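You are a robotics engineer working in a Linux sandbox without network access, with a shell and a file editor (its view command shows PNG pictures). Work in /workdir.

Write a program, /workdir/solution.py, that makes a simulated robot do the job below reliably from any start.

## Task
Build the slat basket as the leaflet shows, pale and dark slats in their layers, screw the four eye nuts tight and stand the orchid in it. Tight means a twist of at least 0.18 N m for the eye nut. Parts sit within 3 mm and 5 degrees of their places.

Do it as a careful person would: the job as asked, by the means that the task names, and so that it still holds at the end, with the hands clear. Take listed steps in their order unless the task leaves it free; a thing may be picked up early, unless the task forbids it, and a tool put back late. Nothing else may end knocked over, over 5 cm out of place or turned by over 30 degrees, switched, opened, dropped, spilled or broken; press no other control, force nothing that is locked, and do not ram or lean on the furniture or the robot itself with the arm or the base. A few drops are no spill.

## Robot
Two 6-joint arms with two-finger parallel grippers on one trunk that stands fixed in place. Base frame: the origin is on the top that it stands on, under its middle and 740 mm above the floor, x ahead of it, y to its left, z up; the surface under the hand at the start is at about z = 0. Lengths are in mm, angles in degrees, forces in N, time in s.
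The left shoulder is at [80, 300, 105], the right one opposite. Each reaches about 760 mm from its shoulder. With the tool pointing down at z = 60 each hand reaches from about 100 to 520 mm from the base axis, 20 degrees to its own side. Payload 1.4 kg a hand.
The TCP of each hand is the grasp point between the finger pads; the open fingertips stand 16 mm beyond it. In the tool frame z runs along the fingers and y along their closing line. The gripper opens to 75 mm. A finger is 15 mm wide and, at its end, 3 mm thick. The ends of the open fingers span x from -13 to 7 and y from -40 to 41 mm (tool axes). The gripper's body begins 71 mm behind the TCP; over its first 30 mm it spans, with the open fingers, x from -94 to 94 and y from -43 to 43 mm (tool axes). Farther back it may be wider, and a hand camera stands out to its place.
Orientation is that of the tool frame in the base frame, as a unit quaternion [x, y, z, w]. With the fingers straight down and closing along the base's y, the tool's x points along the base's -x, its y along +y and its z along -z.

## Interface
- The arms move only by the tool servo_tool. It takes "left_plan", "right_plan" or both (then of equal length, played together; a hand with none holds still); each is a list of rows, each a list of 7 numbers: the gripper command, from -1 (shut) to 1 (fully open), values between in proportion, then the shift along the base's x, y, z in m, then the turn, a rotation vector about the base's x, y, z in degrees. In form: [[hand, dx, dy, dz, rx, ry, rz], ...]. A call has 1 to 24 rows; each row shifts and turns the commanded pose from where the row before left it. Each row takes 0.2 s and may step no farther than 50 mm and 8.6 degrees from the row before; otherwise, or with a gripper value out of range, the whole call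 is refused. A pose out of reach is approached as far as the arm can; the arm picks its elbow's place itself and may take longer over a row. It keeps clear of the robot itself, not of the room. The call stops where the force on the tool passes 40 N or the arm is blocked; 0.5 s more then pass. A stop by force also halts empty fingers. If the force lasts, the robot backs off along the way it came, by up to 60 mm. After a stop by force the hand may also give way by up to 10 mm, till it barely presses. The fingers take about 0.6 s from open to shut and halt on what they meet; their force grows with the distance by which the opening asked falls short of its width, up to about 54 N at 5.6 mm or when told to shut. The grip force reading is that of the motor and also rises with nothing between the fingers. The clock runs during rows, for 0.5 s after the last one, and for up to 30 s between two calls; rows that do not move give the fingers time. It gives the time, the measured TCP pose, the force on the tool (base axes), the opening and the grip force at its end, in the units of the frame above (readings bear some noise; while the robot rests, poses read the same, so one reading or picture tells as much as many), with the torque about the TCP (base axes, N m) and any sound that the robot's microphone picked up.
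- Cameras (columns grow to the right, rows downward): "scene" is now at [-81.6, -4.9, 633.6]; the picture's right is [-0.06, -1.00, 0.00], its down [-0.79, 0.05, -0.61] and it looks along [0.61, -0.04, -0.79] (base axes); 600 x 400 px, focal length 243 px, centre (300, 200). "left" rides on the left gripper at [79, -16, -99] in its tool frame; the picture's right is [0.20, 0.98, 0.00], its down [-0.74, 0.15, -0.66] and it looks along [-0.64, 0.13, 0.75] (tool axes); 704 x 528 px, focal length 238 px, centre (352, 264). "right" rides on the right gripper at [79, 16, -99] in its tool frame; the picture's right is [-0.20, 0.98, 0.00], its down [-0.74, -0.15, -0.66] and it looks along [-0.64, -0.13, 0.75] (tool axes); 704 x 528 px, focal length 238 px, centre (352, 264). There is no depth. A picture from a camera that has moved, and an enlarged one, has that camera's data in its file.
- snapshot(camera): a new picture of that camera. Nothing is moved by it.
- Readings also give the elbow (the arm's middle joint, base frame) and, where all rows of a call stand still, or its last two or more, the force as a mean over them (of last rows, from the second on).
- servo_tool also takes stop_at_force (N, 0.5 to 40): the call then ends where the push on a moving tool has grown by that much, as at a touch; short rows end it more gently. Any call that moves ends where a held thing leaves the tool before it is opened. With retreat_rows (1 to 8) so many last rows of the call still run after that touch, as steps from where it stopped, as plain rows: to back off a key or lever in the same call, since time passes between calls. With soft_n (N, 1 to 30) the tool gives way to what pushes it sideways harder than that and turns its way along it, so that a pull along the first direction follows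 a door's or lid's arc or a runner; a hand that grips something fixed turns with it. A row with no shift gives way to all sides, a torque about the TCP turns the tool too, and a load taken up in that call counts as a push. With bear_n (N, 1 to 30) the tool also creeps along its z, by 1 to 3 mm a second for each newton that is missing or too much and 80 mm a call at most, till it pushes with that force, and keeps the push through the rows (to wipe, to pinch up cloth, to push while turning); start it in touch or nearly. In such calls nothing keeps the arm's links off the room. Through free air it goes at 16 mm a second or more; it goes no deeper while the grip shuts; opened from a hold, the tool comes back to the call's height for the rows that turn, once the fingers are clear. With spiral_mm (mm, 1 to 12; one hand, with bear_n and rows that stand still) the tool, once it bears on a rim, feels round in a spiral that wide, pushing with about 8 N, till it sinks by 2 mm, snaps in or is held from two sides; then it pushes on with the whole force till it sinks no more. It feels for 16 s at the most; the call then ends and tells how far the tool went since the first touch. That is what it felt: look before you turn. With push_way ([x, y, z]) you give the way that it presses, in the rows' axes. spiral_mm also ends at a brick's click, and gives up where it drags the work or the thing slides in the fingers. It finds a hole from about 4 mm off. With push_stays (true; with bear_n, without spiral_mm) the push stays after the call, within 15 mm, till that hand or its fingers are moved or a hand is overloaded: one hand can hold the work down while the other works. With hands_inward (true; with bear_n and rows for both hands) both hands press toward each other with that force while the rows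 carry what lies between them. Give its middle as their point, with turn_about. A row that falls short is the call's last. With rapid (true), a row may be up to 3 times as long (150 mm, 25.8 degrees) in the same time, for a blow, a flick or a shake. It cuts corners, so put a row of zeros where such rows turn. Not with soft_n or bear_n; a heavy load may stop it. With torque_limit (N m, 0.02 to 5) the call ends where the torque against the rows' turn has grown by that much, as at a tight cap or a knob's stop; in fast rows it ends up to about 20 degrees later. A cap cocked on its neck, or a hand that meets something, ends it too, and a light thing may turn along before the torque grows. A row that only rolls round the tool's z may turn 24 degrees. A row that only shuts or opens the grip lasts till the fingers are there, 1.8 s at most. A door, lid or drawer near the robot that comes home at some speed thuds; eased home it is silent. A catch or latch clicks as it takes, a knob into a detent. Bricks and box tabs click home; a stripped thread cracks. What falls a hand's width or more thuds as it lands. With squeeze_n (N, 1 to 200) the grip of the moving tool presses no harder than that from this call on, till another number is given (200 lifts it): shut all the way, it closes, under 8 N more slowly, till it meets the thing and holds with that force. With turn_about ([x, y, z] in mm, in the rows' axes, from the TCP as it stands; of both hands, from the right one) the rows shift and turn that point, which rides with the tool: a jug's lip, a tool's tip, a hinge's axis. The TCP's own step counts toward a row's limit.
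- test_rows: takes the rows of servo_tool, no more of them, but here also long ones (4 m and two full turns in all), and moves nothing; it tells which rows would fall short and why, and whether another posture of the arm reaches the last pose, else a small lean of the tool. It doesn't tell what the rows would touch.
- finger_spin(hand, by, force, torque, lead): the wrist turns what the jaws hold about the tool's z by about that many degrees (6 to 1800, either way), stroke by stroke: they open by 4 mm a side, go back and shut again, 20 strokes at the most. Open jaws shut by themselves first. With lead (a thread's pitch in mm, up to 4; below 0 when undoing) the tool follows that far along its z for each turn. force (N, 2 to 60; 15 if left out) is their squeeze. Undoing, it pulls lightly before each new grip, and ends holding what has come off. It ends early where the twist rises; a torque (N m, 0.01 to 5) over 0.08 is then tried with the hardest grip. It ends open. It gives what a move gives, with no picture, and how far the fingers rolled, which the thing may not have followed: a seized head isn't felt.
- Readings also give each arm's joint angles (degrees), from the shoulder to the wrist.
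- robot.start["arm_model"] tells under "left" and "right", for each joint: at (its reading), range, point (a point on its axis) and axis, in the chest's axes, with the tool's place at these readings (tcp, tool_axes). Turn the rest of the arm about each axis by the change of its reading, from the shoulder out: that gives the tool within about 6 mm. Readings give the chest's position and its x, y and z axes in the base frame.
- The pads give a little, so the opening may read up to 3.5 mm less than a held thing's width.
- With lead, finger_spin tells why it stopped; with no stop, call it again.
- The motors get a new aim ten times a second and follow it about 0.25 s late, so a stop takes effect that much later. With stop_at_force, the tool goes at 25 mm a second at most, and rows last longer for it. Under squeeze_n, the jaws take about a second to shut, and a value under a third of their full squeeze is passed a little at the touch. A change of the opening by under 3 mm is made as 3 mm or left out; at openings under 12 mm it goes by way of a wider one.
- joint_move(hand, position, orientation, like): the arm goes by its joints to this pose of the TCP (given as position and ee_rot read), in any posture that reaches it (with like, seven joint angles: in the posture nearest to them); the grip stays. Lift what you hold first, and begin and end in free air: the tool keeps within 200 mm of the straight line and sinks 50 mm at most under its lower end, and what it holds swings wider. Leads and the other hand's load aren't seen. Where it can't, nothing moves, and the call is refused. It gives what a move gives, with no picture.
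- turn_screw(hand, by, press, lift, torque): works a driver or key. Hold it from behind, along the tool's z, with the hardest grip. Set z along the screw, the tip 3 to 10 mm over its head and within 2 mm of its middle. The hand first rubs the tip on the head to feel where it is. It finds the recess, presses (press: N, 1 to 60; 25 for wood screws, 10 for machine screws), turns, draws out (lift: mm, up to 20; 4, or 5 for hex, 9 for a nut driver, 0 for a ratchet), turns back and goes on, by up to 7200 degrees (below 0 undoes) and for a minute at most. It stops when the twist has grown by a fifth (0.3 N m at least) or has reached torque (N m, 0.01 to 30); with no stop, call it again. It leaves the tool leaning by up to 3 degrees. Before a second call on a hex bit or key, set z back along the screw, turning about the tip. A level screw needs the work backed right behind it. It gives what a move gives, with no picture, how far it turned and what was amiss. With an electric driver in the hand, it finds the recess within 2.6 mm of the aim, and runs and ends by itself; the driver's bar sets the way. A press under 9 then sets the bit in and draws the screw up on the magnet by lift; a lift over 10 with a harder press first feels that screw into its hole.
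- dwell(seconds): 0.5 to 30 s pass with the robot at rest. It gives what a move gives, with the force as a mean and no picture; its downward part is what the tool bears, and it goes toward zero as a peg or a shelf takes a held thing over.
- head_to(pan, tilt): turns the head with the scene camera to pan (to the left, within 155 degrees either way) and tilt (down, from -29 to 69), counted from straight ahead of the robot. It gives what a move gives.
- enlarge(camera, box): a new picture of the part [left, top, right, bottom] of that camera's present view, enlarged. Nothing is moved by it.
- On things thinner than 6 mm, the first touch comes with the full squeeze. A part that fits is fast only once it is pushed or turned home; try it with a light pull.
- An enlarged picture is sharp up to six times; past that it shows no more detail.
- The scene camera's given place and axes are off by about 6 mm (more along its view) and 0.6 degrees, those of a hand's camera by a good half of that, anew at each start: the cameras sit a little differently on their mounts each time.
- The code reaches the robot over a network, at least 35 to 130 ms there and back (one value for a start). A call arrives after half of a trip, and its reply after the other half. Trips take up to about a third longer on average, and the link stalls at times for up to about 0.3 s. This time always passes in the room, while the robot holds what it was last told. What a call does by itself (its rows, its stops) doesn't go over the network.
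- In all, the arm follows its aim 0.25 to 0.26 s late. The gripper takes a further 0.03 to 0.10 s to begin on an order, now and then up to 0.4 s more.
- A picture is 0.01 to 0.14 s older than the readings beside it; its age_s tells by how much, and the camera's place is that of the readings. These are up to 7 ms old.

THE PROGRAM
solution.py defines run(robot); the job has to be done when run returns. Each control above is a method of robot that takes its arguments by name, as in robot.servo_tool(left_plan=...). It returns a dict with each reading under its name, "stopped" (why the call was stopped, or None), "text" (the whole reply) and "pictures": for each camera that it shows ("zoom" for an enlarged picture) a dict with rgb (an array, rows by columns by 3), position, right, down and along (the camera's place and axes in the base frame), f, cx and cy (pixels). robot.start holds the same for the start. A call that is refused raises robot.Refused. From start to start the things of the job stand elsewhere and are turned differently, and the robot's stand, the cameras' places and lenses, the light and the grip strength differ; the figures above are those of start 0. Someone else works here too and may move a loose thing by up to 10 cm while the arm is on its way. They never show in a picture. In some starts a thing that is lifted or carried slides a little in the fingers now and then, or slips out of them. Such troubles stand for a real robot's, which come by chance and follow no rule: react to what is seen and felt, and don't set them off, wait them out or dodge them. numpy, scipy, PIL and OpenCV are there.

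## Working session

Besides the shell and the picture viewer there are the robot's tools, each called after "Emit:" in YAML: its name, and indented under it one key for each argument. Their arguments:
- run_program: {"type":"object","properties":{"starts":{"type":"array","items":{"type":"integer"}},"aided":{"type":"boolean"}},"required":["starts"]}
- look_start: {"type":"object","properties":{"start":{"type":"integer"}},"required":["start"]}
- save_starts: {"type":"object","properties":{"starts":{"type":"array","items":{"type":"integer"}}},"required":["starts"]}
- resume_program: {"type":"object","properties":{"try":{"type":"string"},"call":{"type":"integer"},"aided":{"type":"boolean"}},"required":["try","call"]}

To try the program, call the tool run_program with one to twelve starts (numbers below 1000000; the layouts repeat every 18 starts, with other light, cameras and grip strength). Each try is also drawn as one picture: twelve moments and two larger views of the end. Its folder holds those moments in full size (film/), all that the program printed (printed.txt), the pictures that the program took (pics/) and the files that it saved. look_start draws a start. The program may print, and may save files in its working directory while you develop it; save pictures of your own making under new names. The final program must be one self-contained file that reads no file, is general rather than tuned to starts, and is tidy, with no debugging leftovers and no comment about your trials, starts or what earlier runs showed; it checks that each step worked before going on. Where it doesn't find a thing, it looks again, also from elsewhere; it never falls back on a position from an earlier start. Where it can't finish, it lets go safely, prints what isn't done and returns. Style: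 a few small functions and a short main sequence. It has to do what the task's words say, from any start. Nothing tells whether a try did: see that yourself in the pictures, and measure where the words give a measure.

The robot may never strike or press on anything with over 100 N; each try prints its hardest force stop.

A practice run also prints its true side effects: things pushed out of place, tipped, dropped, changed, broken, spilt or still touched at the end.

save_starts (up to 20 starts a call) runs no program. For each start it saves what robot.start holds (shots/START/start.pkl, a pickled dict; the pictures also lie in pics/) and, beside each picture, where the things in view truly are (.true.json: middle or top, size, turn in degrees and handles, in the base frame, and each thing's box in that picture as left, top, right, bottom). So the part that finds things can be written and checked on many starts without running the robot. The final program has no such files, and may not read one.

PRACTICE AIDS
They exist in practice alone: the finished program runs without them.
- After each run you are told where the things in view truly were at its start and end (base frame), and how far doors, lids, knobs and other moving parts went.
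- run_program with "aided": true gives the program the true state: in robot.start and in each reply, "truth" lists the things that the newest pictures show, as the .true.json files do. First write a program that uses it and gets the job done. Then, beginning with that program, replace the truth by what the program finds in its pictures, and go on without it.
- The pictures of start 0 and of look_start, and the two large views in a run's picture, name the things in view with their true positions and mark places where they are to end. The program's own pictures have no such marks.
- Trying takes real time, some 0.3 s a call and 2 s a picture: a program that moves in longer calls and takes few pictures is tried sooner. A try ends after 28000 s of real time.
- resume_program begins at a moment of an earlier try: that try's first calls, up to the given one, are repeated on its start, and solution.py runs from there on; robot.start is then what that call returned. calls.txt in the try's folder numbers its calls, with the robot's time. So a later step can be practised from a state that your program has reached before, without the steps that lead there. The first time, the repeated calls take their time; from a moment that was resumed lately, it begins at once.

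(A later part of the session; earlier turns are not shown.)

```bash
cd /workdir/dev; ls; wc -l src/*.py; cat mk.py; cat src/40_arm.py
```

```text
armfit.py
ba.py
base.py
data.py
devlib.py
e.py
e1.py
e2.py
e3.py
e4.py
ed.py
fits.pkl
fits2.pkl
go.py
gt.py
gt2.py
inject.py
jig.py
kin.py
m1.py
maps.py
mk.py
mont.py
nutlib.txt
off.py
p.npy
rec.py
s.sh
slats.pkl
src
src_032
src_036
src_037
src_038
src_039
st
t.py
t.sh
t2.py
truejig.py
vis.py
   212 src/10_geometry.py
   246 src/20_vision.py
   332 src/30_things.py
   300 src/40_arm.py
   245 src/50_site.py
   128 src/60_survey.py
   401 src/70_handling.py
    84 src/80_basket.py
   131 src/82_nuts.py
    26 src/85_orchid.py
   103 src/90_main.py
  2208 total
"""mk.py [main.py | --final | --lib]: build solution.py"""
import sys,glob,re,os
here=os.path.dirname(os.path.abspath(__file__))
def source(with_main=True):
    return ''.join(open(f).read() for f in sorted(glob.glob(here+'/src/*.py')) if with_main or 'main' not in f)
def lib(): return source(False)+open(here+'/devlib.py').read()
if __name__=='__main__':
    a=sys.argv[1] if len(sys.argv)>1 else ''
    if a=='--final': s=''.join(l for l in source().splitlines(True) if not l.rstrip().endswith('#DBG'))
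    else: s=source()+open(here+'/devlib.py').read()+(open(a).read() if a else '')
    compile(s,'solution.py','exec');open('/workdir/solution.py','w').write(s);print(len(s.splitlines()),'lines')


# ---------------------------------------------------------------- an arm

APEX = np.array([6.0, 1.5, TIP])  # the fingertip's corner that the hand's camera sees foremost
JOINTS, STAND, CAMERA = slice(0, 18), slice(18, 24), slice(24, 30)
USUAL_ERRORS = np.r_[np.zeros(6), 0, 0.08, 0.08, 0.55, 1.5, 0, 0, 0, 0, 0.15, 0, 0, np.zeros(12)]
ERROR_RANGES = np.r_[0.7, 1.2, 1.2, 4, 3, 4,  # the joints' offsets
                     0.01, 0.06, 0.1, 0.3, 0.6, 0.01,  # their sag for each N m
                     0.01, 0.1, 0.01, 0.2, 0.1, 0.05,  # their play toward the load
                     20, 6, 4, DEG, DEG, 1e-4,  # the foot's shift and lean
                     2.5, 2.5, 5, 0.35 * DEG, 0.35 * DEG, 0.35 * DEG]  # the camera's place on the hand
JOINT_PLAY = np.array([0.15, 0.06, 0.06, 0.08, 0.1, 0.1]) * DEG
RUN_UP = np.array([1.2, 0, 0, 0, 1.5, 1.5]) * DEG
BLOCKED = 8.0  # a greater lag than this is not friction's
PARKED = np.array([0, -15, 94, 81, 90, 0]) * DEG


class Arm:
    """One arm. Its motors' readings are off by errors that are learnt from pictures.

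    Methods take and give true poses. As the motors read poses, sent is their command, and aim is where
    it is expected to take them against friction."""

    def __init__(self, robot, hand):
        self.robot, self.hand, self.reply = robot, hand, robot.start
        self.picture = robot.start["pictures"][hand]
        self.tint, self.mount = table_hue(self.picture["rgb"]), inv(self.read()) @ given_pose(self.picture)
        self.expected, self.certainty = USUAL_ERRORS.copy(), np.diag(ERROR_RANGES ** -2.0)
        self.aim = self.sent = self.read()
        self.opening, self.mask_margin, self.parked = OPEN, 7.0, PARKED
        self.held, self.held_width = None, 0.0  # the kind of the thing in the hand with its pose there, and its width
        self.set_errors(USUAL_ERRORS)

    def set_errors(self, errors):
        self.errors, self.foot = errors, FOOT[self.hand] + errors[STAND][:3]
        self.stand = shift(*FOOT[self.hand]) @ nudge(errors[STAND]) @ shift(*-FOOT[self.hand])
        self.camera = self.mount @ nudge(errors[CAMERA])

    def value(self, name):
        return np.array(self.reply[f"{self.hand}_{name}"], float)

    def read(self):
        return pose(Rot.from_quat(self.value("ee_rot")).as_matrix(), self.value("position"))

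    def error_terms(self, q):
        load = weight_torques(self.hand, q + DEG * self.errors[:6])
        return DEG * np.c_[np.eye(6), np.diag(load), np.diag(np.tanh(load / 0.05))]

    def true_joints(self, q):
        return q + self.error_terms(q) @ self.errors[JOINTS]

    def motor_joints(self, true):
        q = true - DEG * self.errors[:6]
        for _ in range(2):
            q = q + true - self.true_joints(q)
        return q

    def chain(self, q):
        places, axes, T = chain(self.hand, q)
        return apply(self.stand, places), axes @ self.stand[:3, :3].T, self.stand @ T

    def fk(self, q):
        return self.stand @ fk(self.hand, q)

    def ik(self, T):
        return ik(self.hand, inv(self.stand) @ T)

    def joints(self):
        return self.true_joints(ik(self.hand, self.read()))

    def where(self):
        return self.fk(self.joints())

    def leeway(self, q):
        return min(leeway(q), leeway(q - DEG * self.errors[:6]))

    def own_gap(self, q):
        return own_gap(self.hand, q - DEG * self.errors[:6]) if q[2] > 110 * DEG else np.inf

    def lens(self, T, opening):
        """What the hand's camera would see from this tool pose."""
        lens = Lens(self.picture, T @ self.camera)
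        for hull in hand_hulls(opening):
            lens.hide(apply(T, hull))
        return lens

    def zoom_box(self, T, points, margin):
        """The part of the picture that holds these points, with a margin in pixels."""
        h, w = self.picture["rgb"].shape[:2]
        uv = Lens(self.picture, T @ self.camera).spots(points).clip(0, [w, h])
        low, high = uv.min(0) - margin, uv.max(0) + margin
        size = np.array([4, 3]) * int(np.clip(max((high - low) / [4, 3]), w / 24 + 1, w / 4))
        corner = np.clip((low + high - size) / 2, 0, [w, h] - size).astype(int)
        return [*corner.tolist(), *(corner + size).tolist()]

    def shoot(self, box=None):
        if box is None:
            return self.robot.snapshot(camera=self.hand)["pictures"][self.hand]
        return self.robot.enlarge(camera=self.hand, box=box)["pictures"]["zoom"]

    def look(self, points=None, margin=12):
        """A view from the hand's camera, enlarged to these points if any are given, with the hand left out."""
        T = self.where()
        view = View(self.shoot(None if points is None else self.zoom_box(T, points, margin)),
                    T @ self.camera, self.tint)
        for hull in hand_hulls(self.value("width")):
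            view.hide(apply(T, hull), self.mask_margin)
        DEV.view(self, view)  #DBG
        return view

    def rows_to(self, T):
        """The rows that take the aim to a pose, as few as may be."""
        start, grip = self.aim, float(np.clip(2 * self.opening / OPEN - 1, -1, 1))
        count = int(max(apart(start, T) / 48, turned(start, T) / (8.4 * DEG))) + 1
        for goal in (between(start, T, (k + 1) / count) for k in range(count)):
            step = np.round(goal[:3, 3] - self.aim[:3, 3], 1)
            turn = np.round(Rot.from_matrix(goal[:3, :3] @ self.aim[:3, :3].T).as_rotvec(degrees=True), 2)
            self.aim, self.sent = (pose(Rot.from_rotvec(turn * DEG).as_matrix() @ X[:3, :3], X[:3, 3] + step)
                                   for X in (self.aim, self.sent))
            yield [grip, *(step / 1000).tolist(), *turn.tolist()]

    def within_limits(self, q):
        """The aim for these motor angles, held back where its command would pass a joint's limit."""
        ahead = ik(self.hand, self.sent) - ik(self.hand, self.aim)
        return fk(self.hand, np.clip(q + ahead, LOW + 0.7 * DEG, HIGH - 0.7 * DEG) - ahead)

    def play(self, joints, **options):
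        """Send the motors through these joint angles, a row each. Gives the reason of a stop, if any."""
        rows = (row for q in joints for row in self.rows_to(self.within_limits(q)))
        while some := list(itertools.islice(rows, 24)):
            self.reply = self.robot.servo_tool(**{self.hand + "_plan": some}, **options)
            if self.reply["stopped"] or "out of reach" in self.reply["text"]:
                self.aim = self.sent = self.read()
                say("stop", self.hand, self.reply["stopped"] or [l for l in self.reply["text"].split("\n") if "out of reach" in l])  #DBG
                return self.reply["stopped"] or "its way is out of reach"
            if "leant" in self.reply["text"]: say("LEANT", [l for l in self.reply["text"].split("\n") if "leant" in l])  #DBG
        return None

    def make_up(self, share):
        """From now on send the motors farther by this share of what they lag behind."""
        if apart(self.sent, self.read()) > 16:
            raise Mishap(f"the {self.hand} arm is held up")
        self.aim = between(self.aim, self.read(), share)

    def start_afresh(self):
        """In free air: stop making up for any lag, and notice where the robot has cut the command short."""
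        if apart(self.sent, self.read()) > 10 or turned(self.sent, self.read()) > 3 * DEG:
            say("RESYNC", apart(self.sent, self.read()), turned(self.sent, self.read()) / DEG)  #DBG
            self.sent = self.read()
        self.aim = self.sent

    def paced(self, waypoints, steps):
        """Motor joint angles along true waypoints, the tool going so many mm a row (and turning to match)."""
        joints = np.array([ik(self.hand, self.aim)] + [self.motor_joints(q) for q in waypoints])
        poses = [fk(self.hand, q) for q in joints]
        rows = [max(apart(A, B), 300 * turned(A, B), 150 * np.abs(a - b).max()) / step + 1e-6
                for A, B, a, b, step in zip(poses, poses[1:], joints, joints[1:], np.resize(steps, len(waypoints)))]
        clock = np.r_[0, np.cumsum(rows)]
        ticks = np.linspace(0, clock[-1], int(clock[-1]) + 2)[1:]
        return list(np.array([np.interp(ticks, clock, column) for column in joints.T]).T)

    def follow(self, waypoints, steps, **options):
        joints = self.paced(waypoints, steps)
        stop = self.play(joints + joints[-1:], **options)
        if stop:
            raise Mishap(f"the {self.hand} arm was stopped: {stop}")
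        if self.has_lost_load():
            raise Mishap(f"the {self.held[0].name} slipped out of the hand")

    def has_lost_load(self):
        return self.held and self.value("width") < min(self.held_width - 3, 0.6 * self.held_width)

    def line_to(self, T):
        start = self.fk(self.true_joints(ik(self.hand, self.aim)))
        return [self.ik(between(start, T, share)) for share in np.linspace(0, 1, 9)[1:]]

    def straight(self, T, step=10.0, **options):
        self.follow(self.line_to(T), step, **options)

    def set_jaws(self, opening, rows=3):
        self.opening = opening
        self.play([ik(self.hand, self.aim)] * rows)
        return float(self.value("width"))

    def settle(self, T, step):
        """Go straight to T, and send the motors farther where friction leaves the tool behind. Gives the miss."""
        self.straight(T, step)
        for _ in range(2):
            say("  settle", self.where()[:3, 3] - T[:3, 3], self.value("contact_force"))  #DBG
            if 1.8 < apart(self.where(), T) < BLOCKED:
                self.make_up(0.8)
                self.straight(T, 2.0)
        return self.where()[:3, 3] - T[:3, 3]

    def arrive(self, T, within, marks=((0, 0, 0),), tries=4):
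        """Come down to T with each joint turning the same way every time, and make up for what friction holds back,
        till these points of the tool's frame stand over their places."""
        for _ in range(tries):
            self.follow([self.ik(shift(z=10) @ T) + RUN_UP, self.ik(shift(z=3) @ T), self.ik(T)], [8, 4, 2])
            off = np.linalg.norm((apply(self.where(), marks) - apply(T, marks)) * [1, 1, 0.35], axis=1).max()
            say("  arrive", off, (apply(self.where(), marks) - apply(T, marks)).ravel())  #DBG
            self.make_up(np.clip(off / 3, 0.4, 0.9))
            if off < within:
                break


# ---------------------------------------------------------------- calibration

def twists_of(places, axes, B):
    """The motions, in the frame B, of a unit turn about each of these axes, as columns."""
    places, axes = apply(inv(B), places), axes @ B[:3, :3]
    return np.c_[np.cross(places, axes), axes].T


def motions_of(T, B):
    """The motions, in the frame B, of unit shifts along and turns about the axes of T, as columns."""
    turns = twists_of(np.tile(T[:3, 3], (3, 1)), T[:3, :3].T, B)
    return np.c_[np.r_[turns[3:], np.zeros((3, 3))], turns]


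def pose_doubt(arm, q, B):
    """The covariance, in the frame B, that the joints' play gives to what the hand's camera sees."""
    J = twists_of(*arm.chain(q)[:2], B) * JOINT_PLAY
    return J @ J.T + np.linalg.inv(spread(0.25, 0.04))


class Calibration:
    """Finds the arms' errors and the jig's pose that agree best with all sightings of the jig."""

    def __init__(self, arms):
        self.arms, self.sights, self.jig = arms, [], None

    def add(self, arm, fit, rounds=2):
        if self.jig is None:
            self.jig = level(*fit.pose[:2, 3], 0, heading(fit.pose))
        doubt = np.linalg.inv(fit.gained + spread(30, 10)) + pose_doubt(arm, arm.joints(), fit.pose)
        self.sights.append((arm, ik(arm.hand, arm.read()), fit.seen, np.linalg.inv(doubt)))
        for _ in range(rounds):
            self.improve()

    def residual(self, arm, q, seen):
        """How far the jig should lie from where it was seen, and how that changes with the arm's errors."""
        places, axes, T = arm.chain(arm.true_joints(q))
        camera = T @ arm.camera
        J = np.c_[twists_of(places, axes, self.jig) @ arm.error_terms(q),
                  motions_of(shift(*arm.foot), self.jig), motions_of(camera, self.jig)]
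        return twist(inv(camera @ seen) @ self.jig), -J

    def improve(self):
        own = {arm: slice(3 + 30 * k, 33 + 30 * k) for k, arm in enumerate(self.arms)}
        H, g = 1e-9 * np.eye(63), np.zeros(63)
        for arm in self.arms:
            H[own[arm], own[arm]], g[own[arm]] = arm.certainty, arm.certainty @ (arm.expected - arm.errors)
        for arm, q, seen, weight in self.sights:
            J = np.c_[np.eye(6)[:, [0, 1, 5]], np.zeros((6, 60))]
            miss, J[:, own[arm]] = self.residual(arm, q, seen)
            weight = weight / np.sqrt(1 + miss @ weight @ miss / 30)
            H, g = H + J.T @ weight @ J, g - J.T @ weight @ miss
        step = np.linalg.solve(H, g)
        self.jig = self.jig @ level(step[0], step[1], 0, step[2])
        for arm in self.arms:
            arm.set_errors(arm.errors + step[own[arm]])


def fingertips(arm):
    return np.concatenate(both_fingers(APEX[None], arm.value("width")))


def apex_pixel(bright, expected, way):
    """The foremost point of the dark finger that points this way near the expected pixel."""
    uv = np.dstack(np.meshgrid(np.arange(bright.shape[1]), np.arange(bright.shape[0])))
    near, ahead = np.linalg.norm(uv - expected, axis=-1) < 0.13 * bright.shape[1], (uv - expected) @ way
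    finger, behind = np.percentile(bright[near & (ahead < 0)], 4), np.median(bright[near])
    _, labels, stats, _ = cv2.connectedComponentsWithStats((near & (bright < 0.6 * finger + 0.4 * behind)).astype(np.uint8))
    dark = labels == 1 + stats[1:, cv2.CC_STAT_AREA].argmax()
    tip = uv[dark & (ahead > ahead[dark].max() - 2.5)].mean(0)
    return tip + way * (ahead[dark].max() - (tip - expected) @ way + 0.5)


def learn_fingertips(arm, pictures):
    """Correct the camera's place on the hand by the fingertips, the one thing that is dark in all these pictures."""
    bright = cv2.GaussianBlur(np.sort([p["rgb"].max(-1) for p in pictures], axis=0)[-2].astype(np.float32), (0, 0), 1)
    tips = fingertips(arm)

    def spots(error, points=tips):
        return Lens(pictures[0], arm.mount @ nudge(error)).spots(points)

    error = arm.errors[CAMERA]
    ways = unit(spots(error) - spots(error, tips * [0, 1.1, 0]))
    found = np.array([apex_pixel(bright, spot, way) for spot, way in zip(spots(error), ways)])
    DEV.tips(arm, bright, found)  #DBG
    J = np.array([(spots(error + 1e-4 * e) - spots(error)).ravel() / 1e-4 for e in np.eye(6)]).T
    miss, noise = (found - spots(error)).ravel() + J @ error, 0.6 * pictures[0]["f"] / 800
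    weight = np.linalg.inv(noise ** 2 * np.eye(4) + 0.3 ** 2 * J[:, :3] @ J[:, :3].T)
    certainty = arm.certainty[CAMERA, CAMERA] + J.T @ weight @ J
    estimate = np.linalg.solve(certainty, J.T @ weight @ miss)
    if (miss - J @ estimate) @ weight @ miss < 40:
        arm.expected[CAMERA], arm.certainty[CAMERA, CAMERA], arm.mask_margin = estimate, certainty, 1.5
    say("tips", arm.hand, error[:3], estimate[:3], (miss - J @ estimate) @ weight @ miss)  #DBG
```

```bash
cd /workdir/dev; cat src/50_site.py src/60_survey.py
```

```text
# ---------------------------------------------------------------- the bench and what is on it

CELL, MAP_CORNER, MAP_SIZE = 4.0, np.array([-160.0, -1000.0]), (270, 500)
MAP = np.dstack([*np.meshgrid(*(c + CELL * np.arange(n) for c, n in zip(MAP_CORNER, MAP_SIZE)), indexing="ij"),
                 np.zeros(MAP_SIZE)])
WALL_WAYS = circle(1, 0, 120)[np.r_[-37:-22, -7:8], :2]  # the walls stand behind the bench and to its right
LEAFLET_LEAN, GUARD = 0.4, 35.0  # the robot keeps its arms this much farther apart than they are wide
TRUNK = [(shift(z=30), np.array([0, 0, 30.0]), 55.0), (pose(ry(-13.8 * DEG), (-65, 0, 335)), np.array([0, 0, 273.0]), 55.0)]


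def solid(T, box, radius=0.0):
    """An obstacle: a box in the frame T, with its corners rounded."""
    return T @ shift(*box[:3]), np.maximum(np.array(box[3:6]) - radius, 0), radius


def distances(solids, spheres):
    """The distance from each of the solids to the nearest of these balls."""
    frames, halves, radii = (np.array(column) for column in zip(*solids))
    out = np.abs((spheres[:, :3] - frames[:, None, :3, 3]) @ frames[:, :3, :3]) - halves[:, None]
    return (np.linalg.norm(np.maximum(out, 0), axis=-1) + np.minimum(out.max(-1), 0) - spheres[:, 3]).min(1) - radii


def large_parts(mask, least, width):
    """The mask without what is narrower than so many cells, and without its parts under this area (mm^2)."""
    disc = cv2.getStructuringElement(cv2.MORPH_ELLIPSE, (width, width))
    _, labels, stats, _ = cv2.connectedComponentsWithStats(cv2.morphologyEx(mask.astype(np.uint8), cv2.MORPH_OPEN, disc))
    return (labels > 0) & (stats[labels, cv2.CC_STAT_AREA] * CELL ** 2 > least)


def signed_distance(mask):
    outside, inside = (cv2.distanceTransform(m.astype(np.uint8), cv2.DIST_L2, 5) for m in (~mask, mask))
    return CELL * (np.minimum(outside, 250) - inside - 0.5)


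class Site:
    """The arms, the jig with what is built in it, the loose things and the fixed obstacles."""

    def __init__(self, robot):
        self.robot, self.arms = robot, [Arm(robot, hand) for hand in SIDE]
        self.calibration = Calibration(self.arms)
        self.things, self.built, self.move = [], [], None
        self.shunned = []  # the arms and postures with which the present step has gone wrong
        self.seen, self.bare = np.zeros((2, *MAP_SIZE))
        self.bench, self.room = np.zeros(MAP_SIZE, bool), np.full((2, *MAP_SIZE), 999.0, np.float32)
        self.feet = np.any([(np.abs(MAP - foot)[..., :2] < [85, 130]).all(-1) for foot in FOOT.values()], 0)
        self.walls = np.full(len(WALL_WAYS), 9999.0)
        self.dice = np.random.default_rng(0)

    @property
    def jig(self):
        return self.calibration.jig

    @property
    def builder(self):
        """The arm that is nearer to the jig."""
        return min(self.arms, key=lambda arm: np.linalg.norm(arm.foot - self.jig[:3, 3]))

    def other(self, arm):
        return self.arms[arm is self.arms[0]]

    def shun(self, arm, *ways):
        self.shunned += [(arm, arm.ik(way.end)) for way in ways]

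    def unused(self, name):
        return STOCK[name] - sum(kind.name == name for kind, _ in self.built)

    def is_sought(self, kind):
        stands = any(thing.kind is ORCHID and thing.score >= WELL_SEEN for thing in self.things)
        return self.unused(kind.name) and not (kind is FALLEN_ORCHID and stands)

    def sightings(self, view, kinds, centre, radius):
        """The loose things in a view. The jig's wood is hidden only after the nuts, which show well against it."""
        found = []
        for metal, solids in ((True, self.jig_metal()), (False, self.jig_solids())):
            for T, half, rounding in solids:
                view.hide(apply(T, corners(np.r_[0, 0, 0, half + rounding])), 2)
            for kind in kinds:
                if (kind.tone == GREY) == metal and self.is_sought(kind):
                    found += sightings(view, kind, centre, radius)
        return [thing for thing in found if np.abs(inv(self.jig) @ thing.pose)[:2, 3].max() > JIG_BOXES[0, 3] - 5]

    def list_things(self, found):
        """Keep of each sort as many as there should be, the best seen."""
        found = merged([t for t in found if (self.walls - WALL_WAYS @ t.pose[:2, 3]).min() > 0])
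        self.things = [t for name in STOCK for t in [t for t in found if t.kind.name == name][:self.unused(name)]]

    def jig_boxes(self):
        """The jig, the basket's base and the slats laid so far, in the jig's frame."""
        laid = [np.r_[T[:3, 3], np.abs(T[:3, :3]) @ SLAT[3:], kind.tone] for kind, T in self.built if kind.tone in SLATS]
        return np.vstack([JIG_BOXES, *laid])

    def jig_edges(self, view, X):
        return outline(view, X, self.jig_boxes(), THREADS)

    def basket_edges(self, view, X):
        return outline(view, X, self.jig_boxes(), THREADS, first=BASE_BOXES_FROM)

    def jig_metal(self):
        rods = [solid(self.jig, [x, y, z / 2, 3, 3, z / 2], 3) for x, y, z in RODS]
        return rods + [solid(self.jig @ T, box, 3) for kind, T in self.built if kind is UPRIGHT_NUT for box in NUT_PARTS]

    def jig_solids(self):
        orchid = [solid(self.jig @ T, kind.box) for kind, T in self.built if kind is ORCHID]
        return [solid(self.jig, box) for box in self.jig_boxes()] + self.jig_metal() + orchid

    def arm_balls(self, arm, q=None):
        places, _, T = arm.chain(arm.joints() if q is None else q)
        hand = balls(apply(T, [[-35, 0, -90], [-20, 0, -25], [60, 0, -100], [-44, 0, -150]]), 68)
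        return np.r_[link_balls(places), hand, balls([arm.foot - [0, 0, 55]], 75)]

    def obstacles(self, arm, but=None, parked=False):
        """All that an arm has to keep clear of, with the other arm as it stands or as it will be parked."""
        other, out = self.other(arm), [*TRUNK, solid(shift(*arm.foot), [-20, 0, -95, 0, 0, 0], 55)]
        out += [(shift(*b[:3]), np.zeros(3), b[3] + GUARD) for b in self.arm_balls(other, other.parked if parked else None)]
        out += [solid(t.pose, t.kind.box, 30 * (t.kind.name == ORCHID.name)) for t in self.things if t is not but]
        return out + (self.jig_solids() if self.jig is not None else [])

    def on_bench(self, P):
        return pixels(np.uint8(self.bench), (P[:, :2] - MAP_CORNER)[None, :, ::-1] / CELL).all()

    def room_at(self, P):
        """The distance from points to the walls, to the leaflet, which leans back, and to plants, which spread upward."""
        leaflet, plants = (pixels(room, (P[:, :2] - P[:, 2:] * [lean, 0] - MAP_CORNER)[None, :, ::-1] / CELL)[0]
                           for room, lean in zip(self.room, (LEAFLET_LEAN, 0)))
        leaves = np.interp(P[:, 2], (70, 200, 330, 430), (0, 100, 100, 0))
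        return np.min([(self.walls - P[:, :2] @ WALL_WAYS.T).min(1), leaflet, plants - leaves], 0)

    def gaps(self, arm, q, opening, solids, load=None):
        """How far the arm at these joint angles, with a load (kind, pose in hand), is from the room, itself and each solid."""
        places, _, T = arm.chain(q)
        hand, links = hand_balls(arm.hand, opening), link_balls(places)[3:]
        own = np.r_[np.c_[apply(T, hand[:, :3]), hand[:, 3]], links]
        over_table = 3 + 4 * (own[:, 2] - own[:, 3]).min()
        if load:
            own = np.r_[own, balls(apply(T @ load[1], load[0].skin), 0)]
        middle, to_solids = apply(T, [-20, 0, -50]), distances(solids, links)
        near = [k for k, s in enumerate(solids) if np.linalg.norm(s[0][:3, 3] - middle) < 190 + np.linalg.norm(s[1]) + s[2]]
        if near:
            to_solids[near] = distances([solids[k] for k in near], own)
        return np.r_[over_table, (self.room_at(own[:, :3]) - own[:, 3]).min(), arm.own_gap(q), to_solids]

    def clearance(self, arm, q, opening, solids):
        return self.gaps(arm, q, opening, solids).min()

    def hide_robot(self, view, arm):
        for ball in self.arm_balls(self.other(arm)):
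            if apply(inv(view.pose), ball[:3])[2] > 70:
                view.hide(corners(np.r_[ball[:3], np.full(3, 0.8 * ball[3])]))
        for each in self.arms:
            view.hide(corners(np.r_[each.foot[:2], 0, 55, 118, 4]))

    def chart(self, lens, bare):
        """Note where a picture shows the bench bare, and with that how far off the walls are at the least."""
        uv = lens.spots(MAP)
        shown = lens.shows(uv) & (np.linalg.norm(MAP - lens.pose[:3, 3], axis=-1) < 2.8 * lens.pose[2, 3])
        self.seen += shown
        self.bare += shown & (pixels(bare, uv) > 0)
        self.bench = large_parts(self.bare > 0.3 * self.seen, 9000, 5)
        self.walls = (MAP[self.bench | self.feet][:, :2] @ WALL_WAYS.T).max(0)

    def chart_tall_things(self):
        """What hides the bench from nearly all sides is tall.

        The largest such patch is the leaflet's, but for slim wedges at its ends that only lie behind it."""
        hull = cv2.convexHull(np.argwhere(self.bench)[:, ::-1].astype(np.int32))
        self.bench = (cv2.fillConvexPoly(np.zeros(MAP_SIZE, np.uint8), hull, 1) > 0) & ~self.feet
        tall = large_parts(self.bench & (MAP[..., 0] > 150) & (self.bare < 0.3 * self.seen), 900, 7)
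        shadow = large_parts(tall, 30000, 1)
        depths = shadow.sum(0)
        deep = depths > 0.85 * np.median(np.append(depths[depths > 0], 0))
        leaflet = shadow & deep | large_parts(shadow & ~deep, 900, 11)
        self.room = np.array([signed_distance(leaflet), signed_distance(tall & ~shadow)])


# ---------------------------------------------------------------- getting about

def posture(arm, azimuth, lift, tilt):
    """Joint angles that hold the hand as high as it goes with this lean of the upper arm and tilt of the tool."""
    return DEG * np.array([-SIDE[arm.hand] * azimuth, lift, 99 - tilt - lift, 81, 90, 0])


def azimuth_of(arm, point):
    return np.arctan2(*(point - arm.foot)[1::-1]) / DEG


def check_route(site, arm, stations, solids, ends):
    """Close waypoints along the stations and their clearances, or None where the way gets too tight."""
    legs = [np.linspace(a, b, int(np.abs((b - a) * [450, 450, 450, 280, 220, 130]).max() / 14) + 2)[1:]
            for a, b in zip(stations, stations[1:])]
    waypoints = np.concatenate(legs)
    least = np.zeros(len(waypoints))
    for k in site.dice.permutation(len(waypoints)):
        gaps, T = site.gaps(arm, waypoints[k], arm.value("width"), solids, arm.held), arm.fk(waypoints[k])
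        needed = np.min([granted - 1.5 + 0.12 * apart(T, end) for granted, end in ends], 0)
        if (gaps < np.minimum(needed, 22)).any():
            return None
        least[k] = gaps.min()
    return waypoints, least


def detours(site, arm, start, goal):
    """Lists of stations from start to goal, roughly the shortest first."""
    def raised(q, share, tilt=22):
        return q + share * np.r_[0, (posture(arm, 0, -10, tilt) - q)[1:4], 0, 0]

    yield [start, goal]
    for a, b in sorted(grid(*2 * [(0, 0.15, 0.3, 0.6, 1)]).tolist(), key=sum)[1:]:
        yield [start, raised(start, a), raised(goal, b), goal]
    for tilt in np.linspace(22, 50, 150):
        a, b = (raised(q, site.dice.uniform(0, 0.4)) + site.dice.normal(0, 7 * DEG, 6) for q in (start, goal))
        if min(arm.leeway(a), arm.leeway(b)) > 1:
            yield [start, a, raised(a, 0.8, tilt), raised(b, 0.8, tilt), b, goal]


def travel(site, arm, goal):
    """Take the arm to these joint angles, clear of everything and the slower the nearer things are.

    Near the way's ends it may be as close to things as it is there."""
    arm.start_afresh()
    start, solids, ends = arm.joints(), site.obstacles(arm), []
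    for q in (start, goal):
        gaps = site.gaps(arm, q, arm.value("width"), solids, arm.held)
        ends.append((np.minimum(gaps, max(gaps.min(), 5)), arm.fk(q)))
    for stations in detours(site, arm, start, goal):
        route = check_route(site, arm, stations, solids, ends)
        if route:
            gaps = np.pad(route[1], 3, "edge")
            return arm.follow(route[0], np.clip([0.6 * gaps[k:k + 7].min() for k in range(len(route[0]))], 6, 36))
    raise Mishap(f"no clear way was found for the {arm.hand} arm")


def park(site, arm):
    if np.abs(arm.joints() - arm.parked).max() > 4 * DEG:
        travel(site, arm, arm.parked)


def choose_parking(site, arm):
    """Park the arm as far outward as there is room."""
    for azimuth in range(10, 51, 10):
        q = np.r_[-azimuth * DEG, PARKED[1:]]
        if site.clearance(arm, q, OPEN, TRUNK) < 40:
            break
        arm.parked = q


# ---------------------------------------------------------------- looking round

JIG_HULL = np.r_[corners(JIG_BOXES[0]), RODS]


def raise_hands(site):
    """Leave the start pose upward and back, before anything is known of the bench."""
    for arm in site.arms:
        azimuth = azimuth_of(arm, arm.chain(arm.joints())[0][4])
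        arm.straight(shift(z=20) @ arm.where())
        for goal in (posture(arm, azimuth, 10, 22), posture(arm, azimuth, -15, 20), PARKED):
            arm.follow(np.linspace(arm.joints(), goal, 8)[1:], 25)


def board_guesses(view):
    """Poses of the jig from the large wooden patches of a view, allowing for a camera that is some degrees off."""
    uv = view.spots(MAP)
    shown = view.shows(uv) & (np.linalg.norm(MAP - view.pose[:3, 3], axis=-1) < 2.8 * view.pose[2, 3])
    wood = cv2.blur((shown * (view.tone(PALE, uv) + view.tone(DARK, uv))).astype(np.float32), (5, 5)) > 0.6
    patches = cv2.morphologyEx(wood.astype(np.uint8), cv2.MORPH_OPEN, cv2.getStructuringElement(cv2.MORPH_ELLIPSE, (19, 19)))
    for contour in cv2.findContours(patches, cv2.RETR_EXTERNAL, cv2.CHAIN_APPROX_SIMPLE)[0]:
        middle, size, angle = cv2.minAreaRect(MAP[contour[:, 0, 1], contour[:, 0, 0], :2].astype(np.float32))
        if 140 < min(size) and max(size) < 360:
            for quarter, turn, far in grid((0, 90), (-6, 0, 6), (0.9, 1, 1.1)):
                X = inv(view.pose) @ level(*middle, 0, ((angle + quarter + 90) % 180 - 90 + turn) * DEG)
                yield view.pose @ pose(X[:3, :3], far * X[:3, 3])


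def find_jig(site, arm):
    """Look round till the jig shows, and take the arm's first bearing from it."""
    for azimuth, lift, tilt in ((25, -5, 22), (50, 5, 26), (5, -5, 22), (35, 12, 32), (65, 5, 26), (25, -15, 14)):
        travel(site, arm, posture(arm, -SIDE[arm.hand] * azimuth, lift, tilt))
        view = arm.look()
        site.hide_robot(view, arm)
        guesses = [slide(view, guess, site.jig_edges, 14) for guess in board_guesses(view)]
        if not guesses:
            continue
        fit = best_fit(view, guesses, site.jig_edges, spread(20, 6), (8, 8, 5, 4, 2))
        say("find_jig", arm.hand, azimuth, fit.share, fit.count, fit.pose[:3, 3])  #DBG
        if fit.share > 0.5:
            if site.jig is not None and np.cos(heading(fit.pose) - heading(site.jig)) < 0:
                fit.pose = fit.pose @ level(0, 0, 0, np.pi)
            view = arm.look(apply(fit.pose, JIG_HULL))
            fit = Fit(view, fit.pose, site.jig_edges, spread(10, 4), (6, 4, 3, 2))
            if fit.share > 0.55:
                return site.calibration.add(arm, fit, rounds=5)
    raise Mishap(f"the {arm.hand} hand's camera did not find the jig")


def calibration_postures(site, arm, count):
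    """Postures that differ widely, stay near the shoulder and well above the bench, and show the jig."""
    solids, options = site.obstacles(arm), []
    marks = apply(site.jig, grid(*2 * [(-100, -50, 0, 50, 100)], [10]))
    for _ in range(1500):
        swing, r, z, yaw, tilt, lean = site.dice.uniform([-8, 200, 190, -80, 5, -25], [75, 370, 300, 80, 45, 25])
        T = level(*arm.foot[:2], 0, -SIDE[arm.hand] * swing * DEG) @ pose(pointing(yaw, tilt, lean), (r, 0, z))
        q = arm.ik(T)
        if len(options) < 90 and arm.leeway(q) > 3 and q[1] > -18 * DEG:
            lens = arm.lens(T, OPEN)
            if lens.shows(lens.spots(marks), 25).mean() > 0.7 and site.clearance(arm, q, OPEN, solids) > 45:
                options.append(q)
    chosen = [arm.joints()]
    for _ in range(count if options else 0):
        chosen.append(max(options, key=lambda q: min(np.linalg.norm((q - c) * [2.5, 2, 2, 2, 1.5, 1]) for c in chosen)))
    return chosen[1:]


def calibrate(site, arm):
    """Learn the arm's errors from views of the jig, and its camera's place from the fingertips."""
    box, tip_pictures, good = arm.zoom_box(pose(), fingertips(arm), 36), [], 0
    for q in calibration_postures(site, arm, 11):
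        travel(site, arm, q)
        tip_pictures.append(arm.shoot(box))
        view = arm.look(apply(site.jig, JIG_HULL), 35 if good < 5 else 12)
        guess = slide(view, site.jig, site.jig_edges, 40 if good < 5 else 16)
        fit = Fit(view, guess, site.jig_edges, spread(10, 4), (12, 10, 8, 5, 3, 2))
        say("  cal", arm.hand, round(fit.share, 2), fit.count, twist(inv(site.jig) @ fit.pose) / [1, 1, 1, DEG, DEG, DEG])  #DBG
        if fit.share > 0.55:
            site.calibration.add(arm, fit, rounds=3)
            good += 1
    if good < 4:
        raise Mishap(f"the {arm.hand} hand's camera saw too little of the jig")
    learn_fingertips(arm, tip_pictures)
    for _ in range(3):
        site.calibration.improve()


def sweep(site, arm, stagger):
    """Views of the bench from near and from high postures, swinging only as far as it is known to be clear."""
    h, w = arm.picture["rgb"].shape[:2]
    far_part = np.array([[0.24 * w, 0.06 * h], [0.76 * w, 0.58 * h]])
    outward = SIDE[arm.hand] * np.array([0, 25, 50, 75, 100, -25, -50, -72]) + stagger
    park(site, site.other(arm))
    for k, azimuth in enumerate(outward):
        for lift, tilt, part in ((-15, 13, None), (8, 30, far_part))[k % 2 * (k < 5):]:
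            q = posture(arm, azimuth, lift, tilt)
            if k == 0 or site.clearance(arm, q, OPEN, site.obstacles(arm)) > 20:
                travel(site, arm, q)
                view = arm.look(None if part is None else arm.lens(arm.where(), OPEN).ground(part, 0), 0)
                site.hide_robot(view, arm)
                yield view


def take_stock(site, views):
    """List the loose things that these views show, and chart the bench."""
    found, charts, kinds = [], [], KINDS if site.things else AS_SUPPLIED
    for view in views:
        found += site.sightings(view, kinds, view.pose[:2, 3], 700)
        site.things = [thing for thing in site.things if not thing.is_gone(view)]
        charts.append((view.lens(), np.uint8(cv2.blur(view.like[..., TABLE], (4, 4)) > 0.8)))
        site.chart(*charts[-1])
        DEV.keep("survey", [view])  #DBG
    site.list_things(found + site.things)
    site.seen[:] = site.bare[:] = 0
    for lens, bare in charts:
        for thing in site.things:
            lens.hide(apply(thing.pose, corners(thing.kind.box)), 8)
        site.chart(lens, bare)
    site.chart_tall_things()


def survey(site, stagger=0):
    """Look over the whole bench with both hands."""
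    take_stock(site, (view for arm in site.arms for view in sweep(site, arm, stagger)))
    for arm in site.arms:
        choose_parking(site, arm)
```

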